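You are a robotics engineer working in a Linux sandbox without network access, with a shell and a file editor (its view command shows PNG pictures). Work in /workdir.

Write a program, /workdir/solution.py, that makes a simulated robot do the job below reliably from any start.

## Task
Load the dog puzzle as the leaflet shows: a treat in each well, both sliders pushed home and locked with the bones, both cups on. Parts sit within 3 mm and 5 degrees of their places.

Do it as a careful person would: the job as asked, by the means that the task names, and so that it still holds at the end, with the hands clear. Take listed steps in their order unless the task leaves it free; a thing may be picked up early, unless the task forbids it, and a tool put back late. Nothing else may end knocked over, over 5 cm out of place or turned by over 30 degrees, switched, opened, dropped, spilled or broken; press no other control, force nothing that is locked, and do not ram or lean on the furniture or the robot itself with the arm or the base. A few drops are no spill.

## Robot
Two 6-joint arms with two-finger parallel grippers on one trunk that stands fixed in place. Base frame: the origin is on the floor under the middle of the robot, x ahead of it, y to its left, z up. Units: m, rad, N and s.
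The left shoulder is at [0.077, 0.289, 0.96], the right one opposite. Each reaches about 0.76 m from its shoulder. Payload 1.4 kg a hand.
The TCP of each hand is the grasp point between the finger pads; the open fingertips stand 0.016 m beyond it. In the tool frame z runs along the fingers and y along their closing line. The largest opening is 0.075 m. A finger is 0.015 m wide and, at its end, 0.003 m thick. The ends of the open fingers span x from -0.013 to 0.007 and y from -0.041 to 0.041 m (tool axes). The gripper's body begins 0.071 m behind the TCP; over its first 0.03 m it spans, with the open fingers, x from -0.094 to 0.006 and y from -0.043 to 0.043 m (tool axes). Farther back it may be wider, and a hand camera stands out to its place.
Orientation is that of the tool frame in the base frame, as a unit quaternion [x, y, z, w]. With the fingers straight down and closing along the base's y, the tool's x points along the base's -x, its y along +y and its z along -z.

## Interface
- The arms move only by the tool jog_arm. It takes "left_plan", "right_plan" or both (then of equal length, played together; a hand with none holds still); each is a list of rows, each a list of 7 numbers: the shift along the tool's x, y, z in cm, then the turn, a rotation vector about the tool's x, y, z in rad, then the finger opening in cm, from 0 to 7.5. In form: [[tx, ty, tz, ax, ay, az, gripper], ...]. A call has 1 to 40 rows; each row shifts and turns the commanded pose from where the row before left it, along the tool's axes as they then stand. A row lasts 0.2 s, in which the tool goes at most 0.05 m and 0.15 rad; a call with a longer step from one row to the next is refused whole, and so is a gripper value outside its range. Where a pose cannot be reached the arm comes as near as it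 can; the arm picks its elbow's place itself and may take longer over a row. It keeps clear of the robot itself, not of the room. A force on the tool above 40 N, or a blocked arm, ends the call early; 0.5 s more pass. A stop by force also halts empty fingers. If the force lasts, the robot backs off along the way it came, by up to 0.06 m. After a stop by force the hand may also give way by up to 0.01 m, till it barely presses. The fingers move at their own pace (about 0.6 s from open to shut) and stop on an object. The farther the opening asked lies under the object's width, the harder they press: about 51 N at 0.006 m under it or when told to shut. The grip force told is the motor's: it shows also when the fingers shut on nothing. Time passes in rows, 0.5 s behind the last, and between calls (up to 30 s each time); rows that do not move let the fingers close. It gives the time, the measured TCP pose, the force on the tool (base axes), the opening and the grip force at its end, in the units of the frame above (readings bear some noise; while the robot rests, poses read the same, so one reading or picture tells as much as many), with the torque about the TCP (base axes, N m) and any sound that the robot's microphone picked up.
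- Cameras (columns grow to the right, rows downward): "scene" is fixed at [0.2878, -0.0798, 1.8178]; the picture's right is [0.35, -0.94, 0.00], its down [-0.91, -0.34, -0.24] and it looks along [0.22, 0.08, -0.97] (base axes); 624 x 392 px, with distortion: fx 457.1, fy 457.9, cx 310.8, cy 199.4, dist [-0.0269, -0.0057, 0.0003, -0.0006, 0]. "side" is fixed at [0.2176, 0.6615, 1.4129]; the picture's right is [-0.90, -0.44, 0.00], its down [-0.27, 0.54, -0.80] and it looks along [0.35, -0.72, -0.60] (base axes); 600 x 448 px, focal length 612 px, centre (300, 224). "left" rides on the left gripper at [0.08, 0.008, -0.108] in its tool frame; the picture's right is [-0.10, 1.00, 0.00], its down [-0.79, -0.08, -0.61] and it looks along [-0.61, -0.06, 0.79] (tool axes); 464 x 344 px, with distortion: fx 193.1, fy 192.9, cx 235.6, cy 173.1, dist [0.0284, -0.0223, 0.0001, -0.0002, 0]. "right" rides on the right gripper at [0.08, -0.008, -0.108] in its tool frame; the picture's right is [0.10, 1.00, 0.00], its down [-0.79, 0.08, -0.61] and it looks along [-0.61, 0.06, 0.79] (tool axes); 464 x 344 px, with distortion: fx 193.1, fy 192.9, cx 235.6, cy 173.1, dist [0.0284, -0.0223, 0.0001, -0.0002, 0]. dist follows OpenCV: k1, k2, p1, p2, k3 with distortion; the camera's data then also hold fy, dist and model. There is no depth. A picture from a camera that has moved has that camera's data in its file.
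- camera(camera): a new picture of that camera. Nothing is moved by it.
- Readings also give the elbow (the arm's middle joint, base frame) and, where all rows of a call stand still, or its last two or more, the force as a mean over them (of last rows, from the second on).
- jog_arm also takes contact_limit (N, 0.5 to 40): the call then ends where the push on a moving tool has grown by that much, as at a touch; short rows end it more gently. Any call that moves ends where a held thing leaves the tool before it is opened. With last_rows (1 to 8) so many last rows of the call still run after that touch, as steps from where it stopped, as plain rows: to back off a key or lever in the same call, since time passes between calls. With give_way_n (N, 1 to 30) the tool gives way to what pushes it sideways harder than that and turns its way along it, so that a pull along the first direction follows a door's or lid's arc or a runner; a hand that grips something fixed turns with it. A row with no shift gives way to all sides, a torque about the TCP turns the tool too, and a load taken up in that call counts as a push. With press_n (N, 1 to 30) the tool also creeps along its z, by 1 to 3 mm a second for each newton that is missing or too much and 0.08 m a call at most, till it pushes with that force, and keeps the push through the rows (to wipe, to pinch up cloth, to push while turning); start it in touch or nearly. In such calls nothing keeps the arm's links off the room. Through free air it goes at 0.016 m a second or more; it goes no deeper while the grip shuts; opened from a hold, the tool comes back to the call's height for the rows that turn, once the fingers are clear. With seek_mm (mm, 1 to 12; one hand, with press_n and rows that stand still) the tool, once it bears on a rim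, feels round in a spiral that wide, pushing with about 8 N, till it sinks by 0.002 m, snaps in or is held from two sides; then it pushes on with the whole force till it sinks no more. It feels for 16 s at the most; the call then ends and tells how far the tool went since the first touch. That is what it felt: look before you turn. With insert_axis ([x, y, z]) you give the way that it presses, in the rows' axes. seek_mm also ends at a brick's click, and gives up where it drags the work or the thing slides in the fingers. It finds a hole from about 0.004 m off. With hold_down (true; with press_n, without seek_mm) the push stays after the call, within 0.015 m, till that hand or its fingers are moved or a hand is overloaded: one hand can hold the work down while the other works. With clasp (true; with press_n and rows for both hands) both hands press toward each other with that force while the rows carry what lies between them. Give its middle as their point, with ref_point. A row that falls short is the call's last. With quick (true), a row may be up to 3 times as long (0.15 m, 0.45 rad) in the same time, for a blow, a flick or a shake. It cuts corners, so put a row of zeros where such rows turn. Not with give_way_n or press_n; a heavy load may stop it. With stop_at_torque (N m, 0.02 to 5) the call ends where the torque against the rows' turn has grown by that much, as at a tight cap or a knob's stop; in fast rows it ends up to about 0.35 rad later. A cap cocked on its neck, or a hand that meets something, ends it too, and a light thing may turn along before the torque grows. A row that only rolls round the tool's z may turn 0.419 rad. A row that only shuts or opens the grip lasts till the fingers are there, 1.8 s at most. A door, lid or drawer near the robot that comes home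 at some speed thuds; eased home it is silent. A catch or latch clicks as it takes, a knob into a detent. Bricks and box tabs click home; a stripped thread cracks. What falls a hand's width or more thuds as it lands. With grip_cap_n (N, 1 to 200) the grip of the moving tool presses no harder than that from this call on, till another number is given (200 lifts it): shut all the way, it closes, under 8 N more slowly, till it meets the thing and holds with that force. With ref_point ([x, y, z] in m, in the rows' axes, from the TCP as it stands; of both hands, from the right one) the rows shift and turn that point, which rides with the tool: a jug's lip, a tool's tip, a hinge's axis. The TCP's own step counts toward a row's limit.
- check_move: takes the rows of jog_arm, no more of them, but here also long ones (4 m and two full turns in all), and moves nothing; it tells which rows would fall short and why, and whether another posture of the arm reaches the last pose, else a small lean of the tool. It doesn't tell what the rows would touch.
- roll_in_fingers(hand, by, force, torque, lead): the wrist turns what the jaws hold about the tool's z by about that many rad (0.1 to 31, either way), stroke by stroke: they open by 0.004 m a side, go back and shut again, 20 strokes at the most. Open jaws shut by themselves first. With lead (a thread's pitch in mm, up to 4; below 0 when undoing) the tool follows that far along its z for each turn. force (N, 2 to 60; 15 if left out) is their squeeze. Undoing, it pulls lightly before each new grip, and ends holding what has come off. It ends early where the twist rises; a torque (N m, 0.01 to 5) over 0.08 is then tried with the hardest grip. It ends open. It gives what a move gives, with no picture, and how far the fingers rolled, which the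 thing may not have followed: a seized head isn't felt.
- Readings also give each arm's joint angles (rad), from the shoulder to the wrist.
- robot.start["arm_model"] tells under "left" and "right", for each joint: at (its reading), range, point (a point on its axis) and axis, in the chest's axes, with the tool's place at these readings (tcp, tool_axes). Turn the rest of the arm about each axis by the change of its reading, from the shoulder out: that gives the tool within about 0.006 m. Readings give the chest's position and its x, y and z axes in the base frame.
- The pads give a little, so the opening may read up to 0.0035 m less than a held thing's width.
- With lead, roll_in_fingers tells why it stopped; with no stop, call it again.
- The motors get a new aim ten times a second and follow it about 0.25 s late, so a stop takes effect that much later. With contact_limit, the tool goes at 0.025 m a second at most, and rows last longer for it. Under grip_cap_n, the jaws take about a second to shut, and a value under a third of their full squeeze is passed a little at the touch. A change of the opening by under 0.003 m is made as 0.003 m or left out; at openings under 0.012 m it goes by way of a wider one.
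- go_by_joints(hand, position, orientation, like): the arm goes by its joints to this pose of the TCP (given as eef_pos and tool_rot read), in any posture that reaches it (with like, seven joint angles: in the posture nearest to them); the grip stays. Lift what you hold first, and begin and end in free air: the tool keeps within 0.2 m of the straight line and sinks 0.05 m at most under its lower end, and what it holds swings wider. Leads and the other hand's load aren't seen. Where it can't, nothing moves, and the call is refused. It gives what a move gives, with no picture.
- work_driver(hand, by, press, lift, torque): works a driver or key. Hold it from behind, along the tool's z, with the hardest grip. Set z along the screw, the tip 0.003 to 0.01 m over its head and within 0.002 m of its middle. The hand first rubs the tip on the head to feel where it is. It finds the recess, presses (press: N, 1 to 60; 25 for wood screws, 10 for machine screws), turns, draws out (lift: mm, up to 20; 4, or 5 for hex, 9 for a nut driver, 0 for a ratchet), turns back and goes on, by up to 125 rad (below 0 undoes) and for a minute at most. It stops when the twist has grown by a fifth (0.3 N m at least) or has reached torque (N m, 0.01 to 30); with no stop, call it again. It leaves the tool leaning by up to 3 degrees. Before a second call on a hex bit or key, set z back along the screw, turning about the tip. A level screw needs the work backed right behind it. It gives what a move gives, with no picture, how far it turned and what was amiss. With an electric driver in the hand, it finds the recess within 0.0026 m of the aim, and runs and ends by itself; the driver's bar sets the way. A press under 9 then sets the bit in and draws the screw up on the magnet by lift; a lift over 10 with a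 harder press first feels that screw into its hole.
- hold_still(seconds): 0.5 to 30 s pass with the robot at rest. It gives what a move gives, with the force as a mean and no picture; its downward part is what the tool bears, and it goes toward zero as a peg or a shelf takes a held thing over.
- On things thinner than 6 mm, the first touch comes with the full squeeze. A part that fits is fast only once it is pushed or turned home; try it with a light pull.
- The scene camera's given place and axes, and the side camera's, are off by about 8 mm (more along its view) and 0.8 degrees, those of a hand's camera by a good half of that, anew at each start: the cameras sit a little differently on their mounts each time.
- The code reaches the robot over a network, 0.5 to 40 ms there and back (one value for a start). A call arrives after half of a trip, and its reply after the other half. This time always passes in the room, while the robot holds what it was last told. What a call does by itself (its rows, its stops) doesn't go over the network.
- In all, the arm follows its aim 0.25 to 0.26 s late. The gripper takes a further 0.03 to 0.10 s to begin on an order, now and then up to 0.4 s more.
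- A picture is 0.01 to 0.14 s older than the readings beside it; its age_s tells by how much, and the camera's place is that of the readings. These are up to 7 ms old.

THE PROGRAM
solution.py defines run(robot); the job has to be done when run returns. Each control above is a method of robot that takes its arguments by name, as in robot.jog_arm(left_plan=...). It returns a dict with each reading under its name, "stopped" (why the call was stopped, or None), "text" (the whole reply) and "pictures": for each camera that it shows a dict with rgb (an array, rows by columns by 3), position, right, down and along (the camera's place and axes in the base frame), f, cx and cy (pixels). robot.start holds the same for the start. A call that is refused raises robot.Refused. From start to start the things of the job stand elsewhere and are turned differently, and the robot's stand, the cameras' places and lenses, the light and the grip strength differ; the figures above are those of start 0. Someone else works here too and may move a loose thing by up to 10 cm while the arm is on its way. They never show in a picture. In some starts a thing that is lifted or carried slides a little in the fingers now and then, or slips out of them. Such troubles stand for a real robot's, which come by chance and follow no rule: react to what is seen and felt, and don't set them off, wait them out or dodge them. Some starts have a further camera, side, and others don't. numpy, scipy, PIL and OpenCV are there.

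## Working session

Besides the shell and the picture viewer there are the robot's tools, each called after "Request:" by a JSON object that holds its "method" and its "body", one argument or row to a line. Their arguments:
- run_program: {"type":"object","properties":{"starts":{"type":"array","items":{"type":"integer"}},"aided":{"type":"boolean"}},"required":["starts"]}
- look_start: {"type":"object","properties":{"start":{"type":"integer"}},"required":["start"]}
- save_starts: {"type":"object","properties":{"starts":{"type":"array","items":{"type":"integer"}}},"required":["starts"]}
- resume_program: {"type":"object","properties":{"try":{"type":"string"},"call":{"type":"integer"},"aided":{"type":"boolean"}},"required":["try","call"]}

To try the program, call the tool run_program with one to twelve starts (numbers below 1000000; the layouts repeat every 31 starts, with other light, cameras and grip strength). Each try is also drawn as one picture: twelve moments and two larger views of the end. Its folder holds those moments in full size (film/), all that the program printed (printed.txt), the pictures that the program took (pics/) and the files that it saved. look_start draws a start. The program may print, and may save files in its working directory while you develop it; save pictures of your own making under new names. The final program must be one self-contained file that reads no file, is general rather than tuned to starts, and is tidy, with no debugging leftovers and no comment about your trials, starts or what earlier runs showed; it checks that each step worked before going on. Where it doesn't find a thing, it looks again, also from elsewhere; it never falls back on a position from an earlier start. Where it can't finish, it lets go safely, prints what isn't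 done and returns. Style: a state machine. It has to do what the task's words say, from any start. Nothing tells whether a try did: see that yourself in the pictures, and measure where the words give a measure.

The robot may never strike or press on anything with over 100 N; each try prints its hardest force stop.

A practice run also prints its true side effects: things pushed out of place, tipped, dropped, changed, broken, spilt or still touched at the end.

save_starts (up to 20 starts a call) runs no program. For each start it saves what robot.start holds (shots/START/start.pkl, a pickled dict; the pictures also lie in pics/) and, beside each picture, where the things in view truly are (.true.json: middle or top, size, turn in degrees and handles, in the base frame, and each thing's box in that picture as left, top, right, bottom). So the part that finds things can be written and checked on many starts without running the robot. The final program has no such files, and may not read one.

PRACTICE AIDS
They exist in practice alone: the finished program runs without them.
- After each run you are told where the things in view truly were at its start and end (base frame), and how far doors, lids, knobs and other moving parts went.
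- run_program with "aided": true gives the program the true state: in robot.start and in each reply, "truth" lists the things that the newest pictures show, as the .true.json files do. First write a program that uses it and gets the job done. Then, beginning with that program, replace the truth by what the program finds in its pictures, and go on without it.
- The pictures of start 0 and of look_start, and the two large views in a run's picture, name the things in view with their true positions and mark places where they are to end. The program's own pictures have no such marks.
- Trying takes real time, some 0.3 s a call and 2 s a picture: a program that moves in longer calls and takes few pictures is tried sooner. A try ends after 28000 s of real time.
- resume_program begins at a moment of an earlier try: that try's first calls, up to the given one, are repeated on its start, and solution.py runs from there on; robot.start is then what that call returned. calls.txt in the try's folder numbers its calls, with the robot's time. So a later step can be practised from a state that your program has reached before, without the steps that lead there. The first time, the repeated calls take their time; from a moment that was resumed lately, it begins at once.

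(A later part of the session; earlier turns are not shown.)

```bash
cd /workdir && cat dev/sum.sh dev/lg.sh; grep -n "stopped\|early" runs/020_start20/log.txt runs/020_start51/log.txt; ls runs | tail -30; df -h /workdir | tail -1; du -sh runs
```

```text
#!/bin/sh
# sum.sh run [from to]: one line per CHOOSE
f=$(ls -d /workdir/runs/$1*|head -1)/log.txt
awk -v a=${2:-0} -v b=${3:-9999} '/^\[[0-9]+\]/{n=substr($1,2)+0} n>=a&&n<=b' $f | grep "^\[\|plan\|  to \|early\|inslot\|MOVED\|FALLEN\|DROP" | sed 's/^\[\([0-9]*\)\] call \([0-9]*\) t=[0-9]* \(...\).*/|\1\3/; s/  */ /g; s/\[ /[/g; s/ inslot [a-z ]* m/ m/; s/seats //; s/ slant.*//; s/\(-\?\)0\. /0 /g; s/ 74[04]\. *\]/]/; s/ tilt / t/; s/ yaw / y/; s/ plan//; s/ pic.*BOARD/ BOARD/; s/ ended early//; s/right/R/; s/left/L/' | tr -d '\n' | sed 's/|\([0-9]*CHO\)/\n\1/g; s/|[0-9]*\(LIF\|REL\|CAR\|SET\)/ \1/g' | cut -c1-330; echo
#!/bin/sh
# lg.sh run from to : log between state numbers, without moves unless 4th arg
f=$(ls -d /workdir/runs/$1*|head -1)/log.txt
awk -v a=$2 -v b=$3 '/^\[[0-9]+\]/{n=substr($1,2)+0} n>=a&&n<=b' $f | ( [ -n "$4" ] && cat || grep -v "^    move" ) | sed 's/^    / /; s/  */ /g; s/\[ /[/g; s/ \]/]/g' | cut -c1-200
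runs/020_start20/log.txt:235:  !! stopped stopped in row 20 (right hand): the arm was blocked (hand on something outside); the commanded pose is now the measured one
runs/020_start20/log.txt:236:set_down ended early: stopped in row 20 (right hand): the arm was blocked (hand on something outside); the commanded pose is now the measured one
runs/020_start20/log.txt:241:lift ended early: the fingers are empty
runs/020_start20/log.txt:262:grasp ended early: something is under the hand
runs/020_start20/log.txt:635:  !! stopped stopped in row 8 (right hand): the force on the tool passed its limit at 40 N (the readings are from after the stop); the commanded pose is now the measured one
runs/020_start20/log.txt:636:carry ended early: stopped in row 8 (right hand): the force on the tool passed its limit at 40 N (the readings are from after the stop); the commanded pose is now the measured one
runs/020_start20/log.txt:643:  !! stopped stopped in row 7 (right hand): the force on the tool passed its limit at 40 N (the readings are from after the stop); the commanded pose is now the measured one
runs/020_start20/log.txt:644:carry ended early: stopped in row 7 (right hand): the force on the tool passed its limit at 40 N (the readings are from after the stop); the commanded pose is now the measured one
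runs/020_start51/log.txt:304:  !! stopped stopped in row 22 (right hand): the arm was blocked (hand on something outside); the commanded pose is now the measured one
runs/020_start51/log.txt:305:set_down ended early: stopped in row 22 (right hand): the arm was blocked (hand on something outside); the commanded pose is now the measured one
runs/020_start51/log.txt:310:lift ended early: the fingers are empty
014_start21
014_start22
014_start8
015_start20
016_start20
017_start22
018_start23
018_start24
018_start25
019_start0
019_start14
019_start2
019_start20
019_start22
019_start26
019_start28
019_start29
019_start30
020_start0
020_start20
020_start26
020_start43
020_start45
020_start48
020_start49
020_start50
020_start51
020_start53
020_start57
020_start62
/dev/vda        252G  4.2G   78G   6% /
2.6G	runs
```

```bash
cd /workdir && sed -n 205,275p runs/020_start20/log.txt | cut -c1-200; echo ......; sed -n 612,660p runs/020_start20/log.txt | cut -c1-200
```

```text
[38] call 133 t=270 APPROACH
    move l to [271.6 435.5 954.6] err [-0.9 -1.4 -0. ] 0.46deg F [0.0, 0.3, -0.4] op 74.5
    move r to [ 459.2 -238.8  828.9] err [-0.2 -0.4  0.6] 0.19deg F [-5.7, -1.5, -0.2] op 74.5
    pic 135 no board
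    track treat [ 461.7 -238.8] ok 59 m0.71 n1 [-3.5 -2.9  0. ] tilt 0.0
    track slider [ 528.1 -202.8] ok 120 m0.73 n1 [-4.1 -3.2 -0. ] tilt 0.0
    track bone [ 516.5 -134. ] ok 63 m0.71 n1 [-3.7 -3.8 -0. ] tilt 0.0
    plan 7.8 right treat [ 458.2 -241.7  744. ] tilt -0 yaw 0 w 23 
[39] call 136 t=280 GRASP
    grip 39.0 -> 40.5 F 0.0
    move r to [ 455.7 -241.7  761.9] err [1.2 0.1 4.8] 0.32deg F [0.8, -0.1, 2.7] op 40.5
    pic 139 no board
    track treat [ 458.2 -241.7] ok 65 m0.65 n1 [ 1.1 -0.8  1.1] tilt 0.0
    move r to [ 456.9 -242.5  763. ] err [1.9 0.6 3.8] 0.49deg F [-2.0, 0.2, 2.0] op 40.5
    move r to [ 455.9 -242.7  762. ] err [-0.4 -0.3 -1.5] 0.21deg F [-4.9, -0.5, 1.1] op 40.5
    move r to [ 456.6 -242.4  763. ] err [ 0.1  0.8 -0.1] 0.16deg F [-0.3, -0.9, 1.2] op 40.5
    pic 143 no board
    track treat [ 459.4 -242.5] ok 69 m0.63 n1 [0.5 0.8 0.3] tilt 0.0
    grip 0.0 -> 24.5 F 7.6
[40] call 146 t=300 LIFT
    move r to [ 455.4 -242.3  822. ] err [ 2.3 -0.2 -4.3] 0.29deg F [0.9, -0.3, -2.9] op 25.0
    pic 147 no board
    held 64 m0.51 n2 [-0.   0.1 -0.   1.4  0.7  0.2]
[41] call 148 t=303 CARRY
    move r to [ 457.6 -242.5  822.1] err [ 0.4  0.4 -2.2] 0.08deg F [-0.6, 0.5, -2.2] op 25.0
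    move r to [358.5 -22.8 819. ] err [ -1.2 -57.5   4.8] 12.45deg F [0.2, -11.4, 0.7] op 26.7
    pic 150 no board
    held 46 m0.32 n14 [ 0.   3.4  0.1 -9.8 -1.9  2.1]
    to [360. -20. 740.]
[42] call 151 t=309 SET_DOWN
  !! stopped stopped in row 20 (right hand): the arm was blocked (hand on something outside); the commanded pose is now the measured one
set_down ended early: stopped in row 20 (right hand): the arm was blocked (hand on something outside); the commanded pose is now the measured one
[43] call 152 t=314 RECOVER
[44] call 152 t=314 LIFT
    move r to [346.8 -92.7 828.7] err [ 2.   7.  -2.9] 2.75deg F [0.8, -0.3, -0.1] op 0.0
    pic 154 no board
lift ended early: the fingers are empty
[45] call 155 t=317 RECOVER
[46] call 155 t=317 SEARCH
    move r to [379.  -55.9 877.1] err [-0.1 -0.3 -1.6] 0.29deg F [-1.2, -1.0, -1.0] op 75.0
    pic 156 no board
    track slider [435.9 -27.9] ok 109 m0.82 n1 [-0.6 -0.2 -0. ] tilt 0.0
    track treat [357.2 -84.1] ok 36 m0.68 n1 [ 0.2  1.4 -0. ] tilt 0.0
    track slider [435.3 -28.1] ok 110 m0.83 n1 [ 0. -0.  0.] tilt 0.0
    track treat [357.4 -82.7] ok 36 m0.68 n1 [ 0. -0.  0.] tilt 0.0
[47] call 157 t=320 CHOOSE
    plan 4.1 left treat [357.5 -82.8 740. ] tilt 21 yaw -50 w 23 
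[48] call 157 t=320 APPROACH
    move r to [ 256.7 -417.8  960.9] err [-0.4 -0.9  0.8] 0.31deg F [1.7, -0.9, 0.4] op 75.0
    move l to [353.8 -78.4 829.6] err [ 0.9 -1.5  1.6] 0.41deg F [-1.6, 2.1, 0.5] op 74.5
    pic 160 no board
    track slider [435.3 -28.1] ok 162 m0.74 n2 [5.8 3.7 0.1] tilt 0.0
    track treat [357.5 -82.8] ok 58 m0.67 n2 [ 7.2 -0.2  0. ] tilt 0.0
    plan 3.8 left treat [364.7 -82.9 740. ] tilt 21 yaw -50 w 23 
[49] call 161 t=339 GRASP
    grip 39.0 -> 40.5 F 0.0
    move l to [361.  -78.6 758.4] err [ 2.  -1.3  8.4] 0.23deg F [-0.2, 1.1, 4.4] op 40.5
grasp ended early: something is under the hand
[50] call 164 t=346 RECOVER
    move l to [363.  -79.9 822.7] err [ 2.5 -1.4  1.8] 0.19deg F [1.1, -2.5, -1.3] op 40.5
[51] call 165 t=349 SURVEY
    move l to [271.8 434.1 954.2] err [1.  0.  0.8] 0.32deg F [-1.4, -1.3, -1.2] op 40.5
    board [468.4 296.3] -99.9 tray [455.  15.] s(446,-19)0.93 s(465,106)0.86 b(519,70)0.74 c(710,-198)0.71 b(446,53)0.70 c(542,104)0.63 t(369,-77)0.93 s(537,-40)0.50 c(609,-66)0.50 s(524,-206)0.50 b(5
[52] call 167 t=356 CHOOSE
    plan 5.0 left treat [368.8 -76.8 744. ] tilt 14 yaw -100 w 23 
[53] call 167 t=356 APPROACH
    move l to [369.6 -72.1 829.6] err [ 1.3 -1.2 -0.5] 0.19deg F [-0.9, 1.2, 0.3] op 74.5
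    pic 169 no board
    track slider [445.6 -19.2] ok 127 m0.74 n2 [-4.9 -6.6  0. ] tilt 0.0
    track treat [368.8 -76.8] ok 58 m0.68 n2 [-5.8 -4.5  0. ] tilt 0.0
    plan 5.9 left treat [363.  -81.3 744. ] tilt 14 yaw -100 w 23 
......
    pic 370 no board
    track cup [ 709.6 -198.4] ok 126 m0.50 n12 [ -1.  -12.5   0. ] tilt 0.0
    plan 9.4 right cup [ 708.6 -210.9  740. ] tilt 42 yaw 10 w 18 
[124] call 371 t=736 GRASP
    grip 34.4 -> 36.0 F 0.1
    move r to [ 700.5 -212.3  788.3] err [-1.3  0.6 -2.4] 0.23deg F [0.9, 0.3, -0.2] op 36.0
    pic 374 no board
    track cup [ 708.6 -210.9] ok 101 m0.42 n12 [ 5.5 -1.1 -2.6] tilt 0.0
    move r to [ 706.  -213.4  785.7] err [-1.7 -0.3 -0.2] 0.32deg F [1.8, 0.5, 0.3] op 36.0
    move r to [ 706.9 -213.3  785.8] err [-2.  -0.7 -3.5] 0.16deg F [-7.3, -1.6, 0.3] op 36.0
    move r to [ 707.4 -213.   786.8] err [ 1.4 -0.5  2.8] 0.80deg F [0.6, 0.2, -0.3] op 36.0
    move r to [ 706.4 -212.9  785.8] err [-0.6 -2.1 -4.4] 0.15deg F [-6.0, -0.6, 1.2] op 36.0
    pic 379 no board
    track cup [ 714.1 -212. ] ok 89 m0.42 n12 [ 1.5 -1.5  1.4] tilt 0.0
    move r to [ 707.6 -215.   787.1] err [0.6 0.3 1.5] 0.38deg F [0.7, 0.9, 1.2] op 36.0
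    pic 381 no board
    track cup [ 715.7 -213.5] ok 131 m0.45 n12 [ 1.7  0.3 -0.1] tilt 0.0
    grip 0.0 -> 20.5 F 30.2
[125] call 384 t=760 LIFT
    move r to [ 709. -214.  879.] err [-11.4  -1.5 -21. ] 2.74deg F [-31.0, -3.7, -6.0] op 20.5
    pic 385 no board
    held 129 m0.46 n14 [ 0.1 -0.1 -0.1 -0.6 -0.2  0.1]
[126] call 386 t=763 CARRY
  !! stopped stopped in row 8 (right hand): the force on the tool passed its limit at 40 N (the readings are from after the stop); the commanded pose is now the measured one
carry ended early: stopped in row 8 (right hand): the force on the tool passed its limit at 40 N (the readings are from after the stop); the commanded pose is now the measured one
[127] call 387 t=766 RECOVER
[128] call 387 t=766 LIFT
    move r to [ 671.5 -218.2  882.2] err [-12.2  -3.6 -13.5] 3.15deg F [-9.0, -1.4, -3.1] op 20.5
    pic 389 no board
    held 137 m0.50 n14 [ 0.   0.  -0.  -0.1 -0.3  0.2]
[129] call 390 t=769 CARRY
  !! stopped stopped in row 7 (right hand): the force on the tool passed its limit at 40 N (the readings are from after the stop); the commanded pose is now the measured one
carry ended early: stopped in row 7 (right hand): the force on the tool passed its limit at 40 N (the readings are from after the stop); the commanded pose is now the measured one
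[130] call 391 t=772 RECOVER
[131] call 391 t=772 LIFT
    move r to [ 623.3 -226.5  886.6] err [-0.1 -0.8 10.2] 1.21deg F [-3.2, -0.2, -1.5] op 20.5
    pic 393 no board
    held 142 m0.51 n1 [ 0.   0.1  0.  -0.1 -0.1  0.3]
[132] call 394 t=775 CARRY
    move r to [413.5  53.1 875.6] err [-1.8  0.6 -0.9] 0.27deg F [1.8, 2.1, 0.5] op 20.5
    pic 396 board 243 0.63 jump 0.75deg 6.3mm BOARD MOVED 4
    held 170 m0.71 n1 [-0.   0.   0.   0.1 -0.   0. ]
    to [420.  60. 744.]
[133] call 397 t=785 SET_DOWN
    move r to [413.5  53.1 801. ] err [-0.   0.2  0.4] 0.23deg F [0.2, 0.7, 0.3] op 20.5
    move r to [413.5  53.1 790. ] err [1.1 1.9 3.1] 0.51deg F [-0.4, 0.2, 1.4] op 20.5
[134] call 399 t=790 RELEASE
    grip 29.5 -> 29.5 F 0.1
    move r to [414.3  54.7 844.8] err [ 0.7  1.1 -0.6] 0.14deg F [-0.9, 0.2, 0.4] op 29.5
```

```bash
cd /workdir && sed -n 280,322p runs/020_start51/log.txt | cut -c1-200; cat dev/q1.py; cat dev/s.py
```

```text
[54] call 154 t=326 APPROACH
    move r to [ 462.3 -240.   828.9] err [ 1.7 -0.6  1. ] 0.44deg F [-1.7, -0.4, 0.9] op 74.7
    pic 155 no board
    track slider [ 532.3 -204.5] ok 93 m0.71 n1 [-1.8  2.2  0. ] tilt 0.0
    track bone [ 520.2 -135.2] ok 90 m0.68 n1 [-0.8  1.5  0. ] tilt 0.0
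    track treat [ 464.8 -240. ] ok 60 m0.72 n1 [-0.7  1.6 -0. ] tilt 0.0
    plan 14.5 right treat [ 464.1 -238.4  744. ] tilt -0 yaw -0 w 23 
[55] call 156 t=331 GRASP
    grip 39.0 -> 39.1 F 0.1
    move r to [ 461.6 -238.4  761.9] err [-1.   0.1  0.2] 0.28deg F [-0.8, -0.8, 1.0] op 39.1
    pic 158 no board
    track treat [ 464.1 -238.4] ok 76 m0.78 n1 [ 0.4  0.5 -0.1] tilt 0.0
    grip 0.0 -> 24.5 F 6.3
[56] call 161 t=344 LIFT
    move r to [ 460.6 -238.9  823.1] err [ 0.8  0.5 -4.7] 0.23deg F [1.9, 0.7, -3.8] op 25.1
    pic 162 no board
    held 57 m0.51 n3 [-0.   0.7 -0.   0.7  0.6  0.5]
[57] call 163 t=346 CARRY
    move r to [ 461.4 -238.5  823.8] err [ 0.5  0.1 -3.6] 0.01deg F [-0.7, -0.4, -1.9] op 25.1
    move r to [358.3  -2.8 820.6] err [ -4.5 -64.3   8.3] 13.94deg F [-2.2, -12.9, 1.4] op 27.0
    pic 165 no board
    held 55 m0.44 n14 [  0.3   3.4   0.1 -11.4  -1.4   0.9]
    to [360.   0. 740.]
[58] call 166 t=352 SET_DOWN
  !! stopped stopped in row 22 (right hand): the arm was blocked (hand on something outside); the commanded pose is now the measured one
set_down ended early: stopped in row 22 (right hand): the arm was blocked (hand on something outside); the commanded pose is now the measured one
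[59] call 167 t=358 RECOVER
[60] call 167 t=358 LIFT
    move r to [344.5 -80.8 829.2] err [ 2.4  7.  -3. ] 2.55deg F [0.1, 0.4, -0.4] op 0.0
    pic 169 no board
lift ended early: the fingers are empty
[61] call 170 t=361 RECOVER
[62] call 170 t=361 SEARCH
    move r to [383.7 -36.2 880. ] err [-0.6 -1.4  1.2] 0.64deg F [-1.9, -1.3, -0.5] op 74.7
    pic 171 no board (33 0.09)
    track treat [353.  -71.9] ok 35 m0.55 n1 [ 0.6  1.  -0. ] tilt 0.0
    track treat [353.6 -70.9] ok 37 m0.58 n1 [-0.2 -0.1 -0. ] tilt 0.0
[63] call 172 t=364 CHOOSE
    plan 4.1 left treat [353.5 -71.  740. ] tilt 21 yaw -50 w 23 
[64] call 172 t=364 APPROACH
    move r to [ 259.4 -418.   962.7] err [-0.3  1.5  0.8] 0.16deg F [1.6, 0.1, 0.5] op 74.7
    move l to [349.8 -66.6 829.6] err [2.3 0.5 1. ] 0.31deg F [-1.7, 2.4, -0.2] op 74.7
    pic 175 no board
from lib import *
R=Run(sys.argv[1]); a,b=int(sys.argv[2]),int(sys.argv[3])
for i in range(a,b):
    n,k,o=R.calls[i]
    if n=='camera': continue
    h=k.get('hand') or ('left' if 'left_plan' in k else 'right')
    print(i,n,len(k.get(h+'_plan',[])),U(o,h),o[h+'_force'],np.array(o[h+'_eef_pos'])*1000,(o['stopped'] or '')[:60])
# s.py run i,j,k [r] : pictures with their fits
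from lib import *
R=Run(sys.argv[1]); I=[int(x) for x in sys.argv[2].split(',')]; r=int(sys.argv[3]) if len(sys.argv)>3 else 0
def one(i):
    im=R.data(i)['rgb']
    if r: im=cv2.resize(im[max(0,195-r):195+r,max(0,235-r):235+r],(330,330),interpolation=cv2.INTER_CUBIC)
    im=np.ascontiguousarray(im); cv2.putText(im,str(i),(3,14),0,.5,(255,255,255),1); return im
mont([one(i) for i in I],4 if r else 3)
```

```bash
cd /workdir && ls runs/020_start20 runs/020_start20/pics | head -30; cd dev; python3 q1.py 020_start20 146 156; python3 q1.py 020_start20 380 396; python3 s.py 020_start20 147,150,154,156,385,389
```

```text
runs/020_start20:
calls.txt
film
film.png
log.pkl
log.txt
pics
printed.txt
solution.py

runs/020_start20/pics:
000_left.json
000_left.png
000_right.json
000_right.png
000_scene.json
000_scene.png
000_side.json
000_side.png
006_scene.json
006_scene.png
011_right.json
011_right.png
015_right.json
015_right.png
019_right.json
019_right.png
023_right.json
023_right.png
027_right.json
146 jog_arm 9 [0.16 0.73 1.44 0.78 0.03 0.17] [0.9, -0.3, -2.9] [ 487.4 -227.5  822.6] 
148 jog_arm 3 [0.16 0.73 1.43 0.79 0.03 0.17] [-0.6, 0.5, -2.2] [ 488.  -227.2  825. ] 
149 jog_arm 20 [ 0.76  0.77  1.39  0.95  0.17 -0.06] [0.2, -11.4, 0.7] [373.5 -45.5 824. ] 
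151 jog_arm 20 [ 0.76  0.78  1.62  0.69  0.2  -0.04] [-0.7, -5.0, 1.2] [361.5 -59.3 768.5] stopped in row 20 (right hand): the arm was blocked (hand on
152 jog_arm 9 [ 0.76  0.66  1.56  0.83  0.16 -0.05] [0.8, -0.3, -0.1] [365.8 -52.8 828.8] 
153 go_by_joints 0 [ 0.76  0.66  1.56  0.83  0.17 -0.05] [-0.7, -0.9, -0.3] [365.3 -52.5 828.3] 
155 jog_arm 11 [ 0.72  0.82  1.07  1.18  0.05 -0.14] [-1.2, -1.0, -1.0] [397.7 -21.8 877.5] 
380 jog_arm 8 [0.15 1.19 0.82 0.21 0.01 0.01] [0.7, 0.9, 1.2] [ 729.1 -195.4  827.9] 
382 jog_arm 1 [0.15 1.19 0.83 0.2  0.   0.01] [-0.5, -0.7, 0.8] [ 729.6 -195.1  827.4] 
383 jog_arm 1 [0.15 1.19 0.83 0.2  0.   0.01] [-0.8, -0.1, 1.4] [ 729.6 -195.1  827.4] 
384 jog_arm 13 [0.15 1.1  0.71 0.44 0.   0.01] [-31.0, -3.7, -6.0] [ 719.7 -198.   896.3] 
386 jog_arm 8 [ 0.15  1.12  0.74  0.52 -0.    0.01] [8.6, 1.6, -0.7] [ 696.6 -200.7  860.5] stopped in row 8 (right hand): the force on the tool passed 
387 jog_arm 9 [ 0.15  1.06  0.68  0.65 -0.    0.01] [-9.0, -1.4, -3.1] [ 685.1 -203.9  902.1] 
388 go_by_joints 0 [ 0.15  1.09  0.68  0.66 -0.01  0.01] [7.9, 1.5, -0.3] [ 682.  -204.8  882.1] 
390 jog_arm 7 [ 0.15  1.07  0.75  0.74 -0.01  0.01] [6.7, 1.3, 1.5] [ 652.1 -207.8  859.8] stopped in row 7 (right hand): the force on the tool passed 
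391 jog_arm 9 [ 0.15  0.99  0.66  0.85 -0.    0.01] [-3.2, -0.2, -1.5] [ 651.6 -210.9  925. ] 
392 go_by_joints 0 [ 0.15  1.    0.65  0.86 -0.    0.01] [3.0, -0.2, 0.8] [ 651.7 -210.4  923.8] 
394 jog_arm 40 [ 0.81  0.43  1.83 -0.03 -0.02 -0.02] [1.3, 0.5, -0.1] [416.5  80.5 909.9] 
395 jog_arm 3 [ 0.82  0.43  1.83 -0.04 -0.02 -0.02] [1.8, 2.1, 0.5] [415.1  82.8 911. ] 
```

View /workdir/v/a.png

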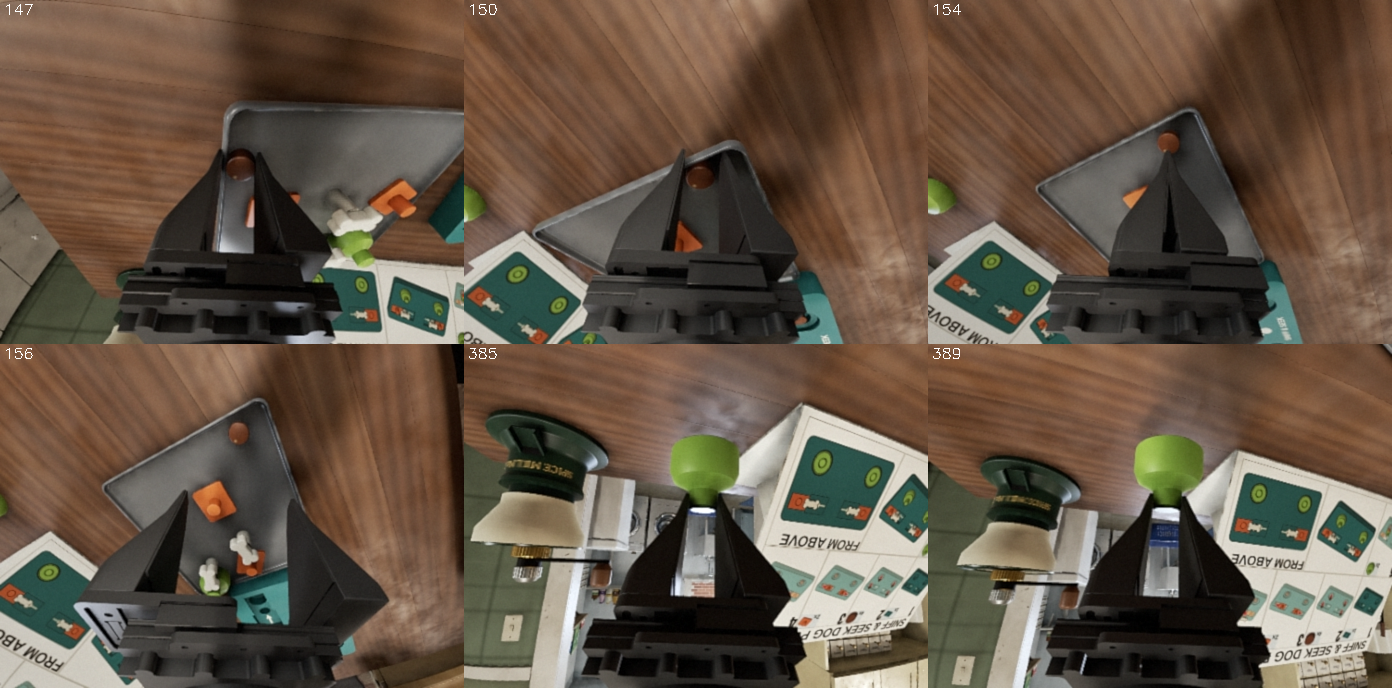

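```bash
cd /workdir && ls runs/020_start20/pics | grep scene
```

```text
000_scene.json
000_scene.png
006_scene.json
006_scene.png
047_scene.json
047_scene.png
200_scene.json
200_scene.png
414_scene.json
414_scene.png
489_scene.json
489_scene.png
```

```bash
cd /workdir && python3 -c "
import cv2,numpy as np
a=[cv2.imread(f'runs/020_start20/pics/{i}_scene.png') for i in ('047','200','414','489')]
cv2.imwrite('v/b.png',np.vstack([np.hstack(a[:2]),np.hstack(a[2:])]))"; cd dev; python3 s.py 020_start20 135,139,143,147; cat ../runs/020_start20/printed.txt | tail -20; sh sum.sh 020_start20 0 52
```

```text
ng is under the hand
carry ended early: stopped in row 8 (right hand): the force on the tool passed its limit at 40 N (the readings are from after the stop); the commanded pose is now the measured one
carry ended early: stopped in row 7 (right hand): the force on the tool passed its limit at 40 N (the readings are from after the stop); the commanded pose is now the measured one
The puzzle is loaded.
END truth OK t1 t2 t2 t2 s1/0 s1/0 b2/0 b1/0 c1/0 c1/0
END cpu 54s clock 869.0 calls 440 pics 129
|0SUR|1CAL BOARD MOVED 11 BOARD MOVED 5 BOARD MOVED 5 BOARD MOVED 4|2SUR
3CHO 4.1 L treat [466.4 -49.6] t21 y-40 w 23 |4APP 3.7 L treat [469.1 -50.2] t21 y-40 w 23 |5GRA LIF CAR to L treat in cup well|8INS REL
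10CHO|11INS m0.88 [0 0 0 -0.4 1.3 0 ] True
12CHO 4.2 R treat [468.9 -102.4] t21 y30 w 23 |13APP 3.5 R treat [465.6 -103.2] t21 y30 w 23 |14GRA LIF CAR to R treat in cup well|17INS REL
19CHO|20INS m0.66 [0 0 0 -0.1 0.2 0 ] True
21CHO 5.6 R treat [464.9 -155.1] t7 y20 w 23 |22APP 4.9 R treat [460.1 -159.4] t7 y20 w 23 |23GRA LIF CAR to [360 -20] SET REL
28CHO 2.5 L treat [358.4 -19.9 740 ] t-0 y-50 w 23 |29APP 1.8 L treat [358.5 -20.6 740 ] t-0 y-50 w 23 |30GRA LIF CAR to L treat in channel well|33INS REL
35CHO|36INS m0.72 [0 0 0 0.8 0.6 0 ] True
37CHO 14.3 R treat [461.7 -238.8] t-0 y0 w 23 |38APP 7.8 R treat [458.2 -241.7] t-0 y0 w 23 |39GRA LIF CAR to [360 -20] SETset_down: stopped in row 20 (R hand): the arm was blocked (hand on something outside); the commanded pose is now the measured one|43REC LIFlift: the fingers are empty|45REC|46SEA
47CHO 4.1 L treat [357.5 -82.8 740 ] t21 y-50 w 23 |48APP 3.8 L treat [364.7 -82.9 740 ] t21 y-50 w 23 |49GRAgrasp: something is under the hand|50REC|51SUR
52CHO 5.0 L treat [368.8 -76.8] t14 y-100 w 23 
```

View /workdir/v/b.png

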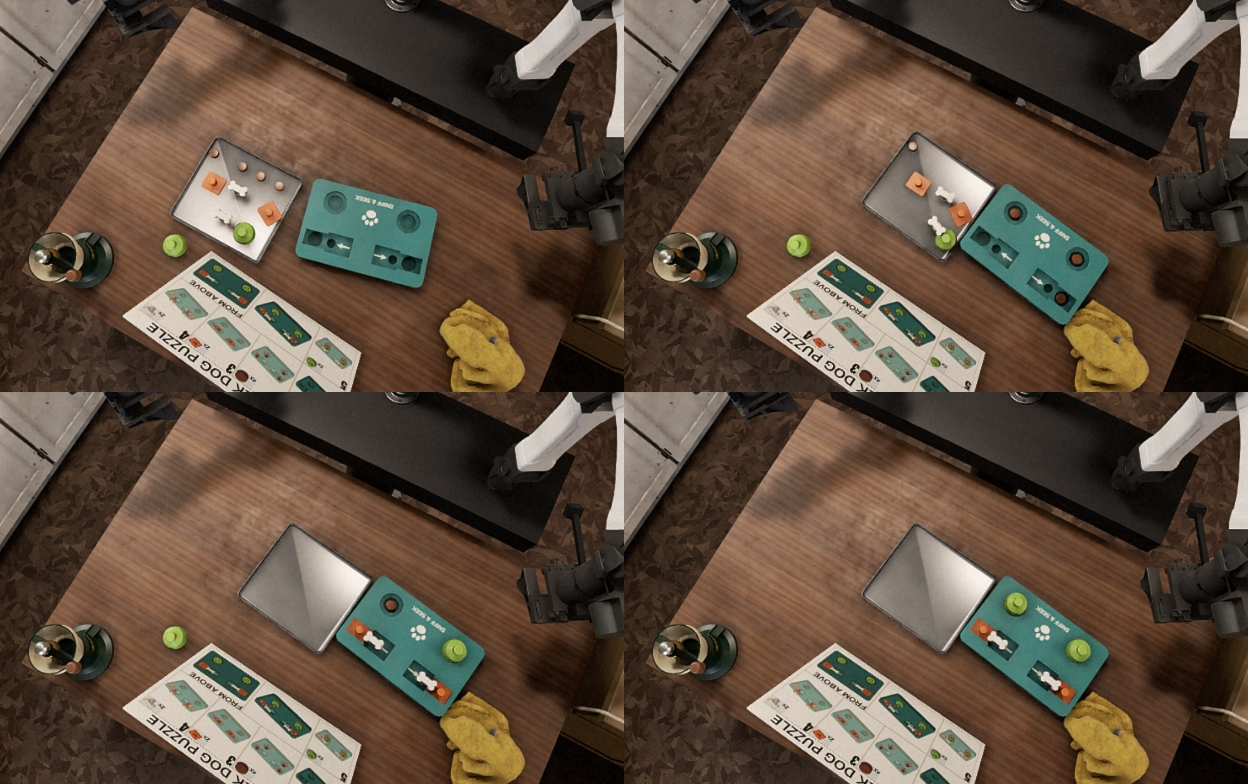

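View /workdir/v/a.png

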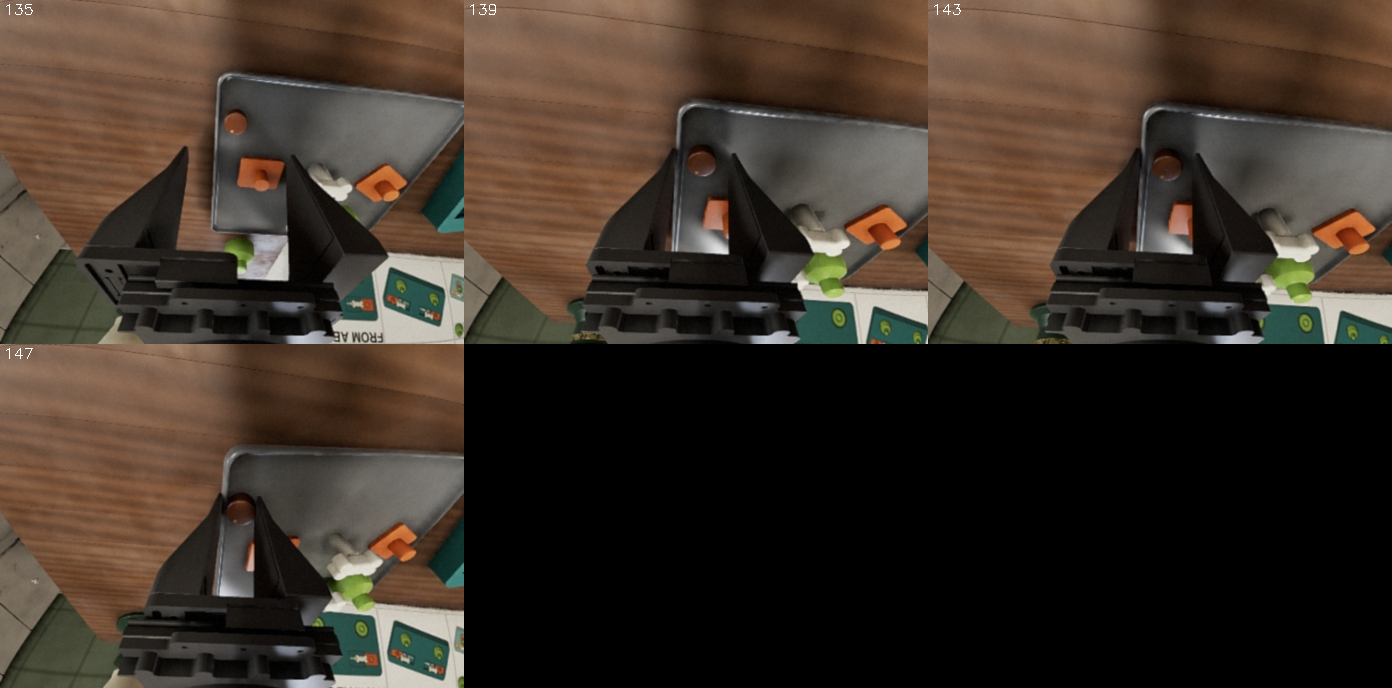

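```bash
cd /workdir; cat src/20_shapes.py
```

```text
# ---------------------------------------------------------------- shapes (written in mm)

def arc(radius, z, x=0.0, y=0.0, count=32, start=0.0, end=2 * np.pi, stretch=1.0):
    """Points along a level arc, each followed by its outward direction."""
    turn = start + (np.arange(count) + 0.5) / count * (end - start)
    points = np.c_[x + radius * np.cos(turn), y + stretch * radius * np.sin(turn), np.full(count, z)]
    return np.c_[points * MM, unit(np.c_[np.cos(turn), np.sin(turn) / stretch, np.zeros(count)])]


def line(a, b, z, count):
    """Points along a level line, each followed by the direction to the line's right."""
    share = (np.arange(count)[:, None] + 1) / (count + 1)
    points = np.c_[np.multiply(a, 1 - share) + np.multiply(b, share), np.full(count, z)]
    return np.c_[points * MM, np.tile(unit(np.array([b[1] - a[1], a[0] - b[0], 0.0])), (count, 1))]


def mirrored(rows, axes="x"):
    for axis in axes:
        signs = np.ones(rows.shape[1])
        signs[["xy".index(axis), 3 + "xy".index(axis)]] = -1
        rows = np.vstack([rows, rows * signs])
    return rows


def turned(*profile, x=0.0, y=0.0, count=32):
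    """The corners of a round body with the given (radius, height) profile."""
    return np.vstack([arc(radius, z, x, y, count)[:, :3] for radius, z in profile])


def block(xs, ys, zs):
    return np.array([[x, y, z] for x in xs for y in ys for z in zs]) * MM


def planes_of(corners):
    return np.unique(ConvexHull(corners).equations.round(6), axis=0)


def chroma(rgb):
    """Red against green, yellow against blue, and the brightness."""
    light = rgb.mean(-1)
    red, green, blue = np.moveaxis(rgb, -1, 0)
    return (red - green) / (light + 20), ((red + green) / 2 - blue) / (light + 20), light


def like_board(rgb):
    a, b, _ = chroma(rgb)
    return ramp(-a, 0.08, 0.18) * ramp(-b, -0.18, -0.05)


def like_table(rgb, valid):
    """What has the hue of the brown that fills most of a picture; glare only makes it paler."""
    a, b, _ = chroma(rgb)
    brown = valid & (a > 0.1)
    tint = (a + 1j * b) / complex(np.median(a[brown]), np.median(b[brown]))
    return (tint.real > 0.25) & (np.abs(tint.imag) < 0.25 * tint.real)


def like_metal(rgb):
    a, b, _ = chroma(rgb)
    return ramp(-np.abs(a), -0.16, -0.1) * ramp(-np.abs(b), -0.32, -0.22)


def like_cup(rgb):
    a, b, _ = chroma(rgb)
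    return ramp(-a, -0.06, 0.04) * ramp(b, 0.18, 0.32)


def like_slider(rgb):
    a, b, light = chroma(rgb)
    return np.maximum(ramp(a * (light + 20), 35, 60), ramp(a, 0.45, 0.65)) * ramp(b, 0.2, 0.35)


def like_treat(rgb):
    a, b, light = chroma(rgb)
    shade = 1 - 0.7 * ramp(-light, -45, -15)
    return ramp(a, 0.04 * shade, 0.14 * shade) * ramp(b, -0.05, 0.08 * shade)


def like_bone(rgb):
    a, b, light = chroma(rgb)
    return ramp(-np.abs(a - 0.02), -0.2, -0.11) * ramp(-np.abs(b - 0.08), -0.36, -0.24) * ramp(light, 35, 70)


class Kind:
    """A kind of part. Its frame stands on its foot, z up, x along its length."""

    def __init__(self, name, like, pieces, face, rims, period, colour_weight):
        self.name, self.like, self.pieces = name, like, pieces
        self.part = self                        # the same part upright
        self.own = np.eye(4)                    # the frame of that part in this one
        self.face = face                        # the level outline by which it is searched for
        self.rims = np.vstack([face, *rims])    # all level edges that show from above
        self.period = period                    # the turn after which it looks the same; 0: round
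        self.colour_weight = colour_weight
        self.planes = [planes_of(piece) for piece in pieces]
        self.corners = np.vstack(pieces)
        self.height = self.corners[:, 2].max()
        self.radius = norm(self.corners[:, :2], axis=1).max()
        self.foot = pieces[0][:, 1].max()       # half the width of what it stands on

    def face_seen(self, yaw, ray):
        """The face's points and outward directions in the plane, for a part so turned and seen along a ray."""
        return (self.face[:, k:k + 2] @ about(2, yaw)[:2, :2].T for k in (0, 3))


class Fallen(Kind):
    """A part that has toppled towards +x, after a turn about its own axis. This frame is level all the same."""

    def __init__(self, part, turn, tilt, handle, width, ways_up, becomes=None):
        own = pose(about(1, tilt * DEG) @ about(2, turn * DEG))
        x, _, z = carry(own, part.corners).T
        own = shift(-(x.min() + x.max()) / 2, 0, -z.min()) @ own
        super().__init__(f"fallen {part.name}", part.like, [carry(own, piece) for piece in part.pieces],
                         arc(10, np.ptp(z) / 2 / MM), [], 2 * np.pi, min(part.colour_weight, 0.5))
        self.part, self.own, self.rims, self.foot = part, own, self.rims[:0], 0.7 * self.radius
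        self.handle, self.width = carry(own, np.multiply(handle, MM)), width    # where it is gripped along y
        self.ways_up = np.multiply(ways_up, DEG)    # turns back after which it comes to rest as `becomes`, best first
        self.becomes = becomes or part

    def face_seen(self, yaw, ray):
        def shadow(points):
            points = points @ about(2, yaw).T
            return (points[:, :2] - ray[:2] * (points[:, 2:] - self.face[0, 2]) / ray[2]) / MM

        points, normals = contour(self.pieces, shadow, 2.5)
        return shadow(points) * MM, normals


QUARTERS = [(1, 1), (1, -1), (-1, 1), (-1, -1)]

TREAT = Kind("treat", like_treat, [turned((9.3, 0), (11.3, 2), (11.3, 11.8))],
             arc(11.2, 11.6, count=48), [], 0, 0.0)
SLIDER = Kind("slider", like_slider,
              [np.vstack([turned((5, 0), (5, 5.5), x=20.55 * i, y=16.75 * j, count=12) for i, j in QUARTERS]),
               turned((8.3, 5.5), (8.3, 26))],
              mirrored(np.vstack([line((25.55, 0), (25.55, 16.75), 5.5, 12), line((20.55, 21.75), (0, 21.75), 5.5, 14),
                                  arc(5, 5.5, 20.55, 16.75, 4, 0, np.pi / 2)]), "xy"),
              [arc(8.25, 26)], np.pi, 0.5)
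BONE = Kind("bone", like_bone,
            [turned((8, 0), (10, 2.3), (10, 30)), block((-16, 16), (-7, 7), (30, 42))]
            + [turned((6.5, 30), (6.5, 42), x=16 * i, y=5.5 * j, count=16) for i, j in QUARTERS],
            mirrored(np.vstack([line((9.5, 7), (0, 7), 42, 6), arc(6.5, 42, 16, 5.5, 16, -0.8, 2.7)]), "xy"),
            [], np.pi, 0.15)
CUP = Kind("cup", like_cup,
           [turned((25, 0), (26.2, 1.5), (26.2, 15), (23.3, 23.7), (9.1, 31), count=48), turned((9.2, 31), (9.2, 44.9))],
           arc(23.3, 23.7, count=64), [arc(9.2, 44.9)], 0, 0.7)
KNOB_RADIUS = 8.3 * MM
KINDS = [CUP, SLIDER, BONE, TREAT]
BONE_ON_SIDE = Fallen(BONE, 90, 86, (0, 0, 36), 45, (84, 79, 75))
FALLEN = [BONE_ON_SIDE, Fallen(BONE, 0, 66, (-16.5, 0, 36), 24, (66, 61, 56)),
          Fallen(BONE, 90, 180, (0, 0, 13), 20, (80, 70, 60), BONE_ON_SIDE),
          Fallen(CUP, 0, 124, (0, 0, 10), 52.4, (100, 92, 84)), Fallen(TREAT, 0, 90, (0, 0, 9), 22.6, (75, 65, 55)),
          Fallen(SLIDER, 0, 130, (-8, 0, 3), 43.5, (95, 85, 75)), Fallen(SLIDER, 90, 123, (0, 6, 3), 51, (95, 85, 75))]

# The board's frame lies in the middle of its top, x along its length, the channels towards +y.
BOARD_HALF = np.array([150.1, 95.3]) * MM
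BOARD_HEIGHT = 34 * MM
CHANNEL_Y, CHANNEL_FLOOR = 46.0, -10.0
ENTRY_X, LIP_X, END_X = 26.2, 84.9, 138.3
ENTRY_HALF, LIP_HALF = 22.65, 17.75
HOLE_X, HOLE_RADIUS, HOLE_FLOOR = 73.5, 10.25, -25.0
WELL_X, WELL_RADIUS, WELL_FLOOR = 112.0, 16.7, -25.0
SEAT_X, SEAT_Y, SEAT_RADIUS, SEAT_FLOOR = 87.9, -48.2, 27.0, -6.2
CUP_WELL_RADIUS, CUP_WELL_FLOOR = 17.8, -14.0
TRAY_HALF = np.array([115.0, 125.0]) * MM
TRAY_FLOOR, TRAY_RIM = 4 * MM, 12 * MM
OUTER, RECESS, PAINT = range(3)


def board_edges():
    """Rows of: point, direction to the darker or outer side, sort of edge."""
    low, high = CHANNEL_Y - ENTRY_HALF, CHANNEL_Y + ENTRY_HALF
    near, far = CHANNEL_Y - LIP_HALF, CHANNEL_Y + LIP_HALF
    inward = np.array([1, 1, 1, -1, -1, -1])
    sorts = {
        OUTER: [line((133.2, 95.3), (0, 95.3), 0, 30), line((0, -95.3), (133.2, -95.3), 0, 30),
                line((150.1, -78.4), (150.1, 78.4), 0, 36), arc(16.9, 0, 133.2, 78.4, 5, 0, np.pi / 2),
                arc(16.9, 0, 133.2, -78.4, 5, -np.pi / 2, 0)],
        RECESS: [line((ENTRY_X, high), (LIP_X, high), 0, 20), line((LIP_X, low), (ENTRY_X, low), 0, 20),
                 line((LIP_X, far), (END_X, far), 0, 20), line((END_X, near), (LIP_X, near), 0, 20),
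                 line((ENTRY_X, low), (ENTRY_X, high), 0, 16), line((END_X, far), (END_X, near), 0, 13),
                 arc(HOLE_RADIUS, CHANNEL_FLOOR, HOLE_X, CHANNEL_Y, 24) * inward,
                 arc(WELL_RADIUS, CHANNEL_FLOOR, WELL_X, CHANNEL_Y, 32) * inward,
                 arc(SEAT_RADIUS, 0, SEAT_X, SEAT_Y, 60) * inward,
                 arc(CUP_WELL_RADIUS, SEAT_FLOOR, SEAT_X, SEAT_Y, 36) * inward],
        PAINT: [arc(11.3, 0, 0, -42.95, 14, -np.pi / 2, np.pi / 2, stretch=0.81),
                arc(4.5, 0, 5.5, -21.95, 14, stretch=1.33), arc(4.5, 0, 14.6, -30.85, 14, stretch=1.33)]}
    return mirrored(np.vstack([np.c_[rows, np.full(len(rows), sort)] for sort in sorts for rows in sorts[sort]]))


BOARD_EDGES = board_edges()


def recesses(points):
    """The board's recesses from the shallowest on, each as its signed distance in the plane and its floor."""
    x, y = np.abs(points[..., 0]) / MM, points[..., 1] / MM
    entry, lips = (prism_distance(np.maximum(ENTRY_X - x, x - end), np.abs(y - CHANNEL_Y) - half)
                   for end, half in ((LIP_X, ENTRY_HALF), (END_X, LIP_HALF)))
    seat, hole, well = (np.hypot(x - a, y - b) for a, b in ((SEAT_X, SEAT_Y), (HOLE_X, CHANNEL_Y), (WELL_X, CHANNEL_Y)))
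    rows = [(seat - SEAT_RADIUS, SEAT_FLOOR), (np.minimum(entry, lips), CHANNEL_FLOOR),
            (seat - CUP_WELL_RADIUS, CUP_WELL_FLOOR), (np.minimum(hole - HOLE_RADIUS, well - WELL_RADIUS), WELL_FLOOR)]
    return [(distance * MM, floor * MM) for distance, floor in rows]


def board_height(points, radius=0.0):
    """The height at which a disc would rest at each place."""
    height = np.where(box_distance(points, BOARD_HALF, 17 * MM) > radius, -BOARD_HEIGHT, 0.0)
    for distance, floor in recesses(points):
        height = np.where(distance < -radius, floor, height)
    return height


def board_distance(points):
    beside, z = box_distance(points, BOARD_HALF, 17 * MM), points[..., 2]
    nearest = np.inf
    for distance, floor in recesses(points)[::-1]:
        nearest = np.minimum(nearest, prism_distance(beside, z - floor))
        beside = np.maximum(beside, -distance)
    return np.minimum(nearest, prism_distance(beside, z))


def board_hides(eye, points):
    hidden = points[:, 2] < board_height(points, -1.5 * MM) - 1.5 * MM
    for level in np.array([0, SEAT_FLOOR, CHANNEL_FLOOR]) * MM:
        crossing = points + (eye - points) * (level - points[:, 2:]) / (eye[2] - points[:, 2:])
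        hidden |= (points[:, 2] < level - 1 * MM) & (board_height(crossing, 0.7 * MM) >= level)
    return hidden


# The hand, in the tool's frame.
WIDE_OPEN = 75 * MM
PAD = np.array([-2.5, 0, 9.5]) * MM          # the middle of the fingertips
DOWNWARD = np.diag([-1.0, 1.0, -1.0])


def hand_pieces(opening):
    """Convex bodies that cover the fingers and the gripper at this opening."""
    gap = opening / MM / 2
    sections = [block((-8, 5), (gap, gap + 3.2), (16,)), block((-24, 4), (gap, gap + 8.5), (-6,)),
                block((-46, 4), (gap, gap + 20), (-31,)), block((-62, 4), (gap, gap + 33), (-58,))]
    finger = [np.vstack(pair) for pair in zip(sections, sections[1:])]
    rack = block((-72, 6), (-gap - 33, gap + 33), (-58, -71))
    body = block((-94, 8), (-62, 62), (-71, -110))
    return finger + [piece * (1, -1, 1) for piece in finger] + [rack, body]


def hand_points(opening):
    """Points on the fingers, the gripper and its camera."""
    rod = block((0, 78), (-14, 14), (-108, -124))
    camera = block((-13, 13), (-22, 22), (1, -25)) @ about(1, -37.7 * DEG).T + np.array([80, 0, -108]) * MM
    points = []
    for corners in [*hand_pieces(opening), rod, camera]:
        lattice = np.stack(np.meshgrid(*[np.linspace(0, 1, 4)] * 3), -1).reshape(-1, 1, 3)
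        lattice = lattice[(lattice % 1 == 0).any(-1).ravel()]
        points.append(np.prod(1 - np.abs(lattice - block(*[(0, 1)] * 3) / MM), -1) @ corners)
    return np.vstack(points)


def finger_outline(opening):
    """The fingertips' outline as the hand's camera sees it: points, tangents, outward directions."""
    corners = np.array([[-36.2, 1.05, -20.6], [-8.4, 0.55, 15.4], [4.2, 0.55, 15.4],
                        [4.2, 3.3, 15.4], [1.7, 9.1, -6.6], [1.7, 19.0, -30.6]]) * MM
    rows = []
    for k, (count, away) in enumerate([(14, (0, -1, 0)), (4, (0, -1, 0)), (2, UP), (10, (0, 1, 0)), (14, (0, 1, 0))]):
        for point in np.linspace(corners[k], corners[k + 1], count + 2)[1:-1]:
            rows.append([point + (0, opening / 2, 0), unit(corners[k + 1] - corners[k]), away])
    rows = np.array(rows)
    return np.concatenate([rows, rows * (1, -1, 1)]).transpose(1, 0, 2)
```

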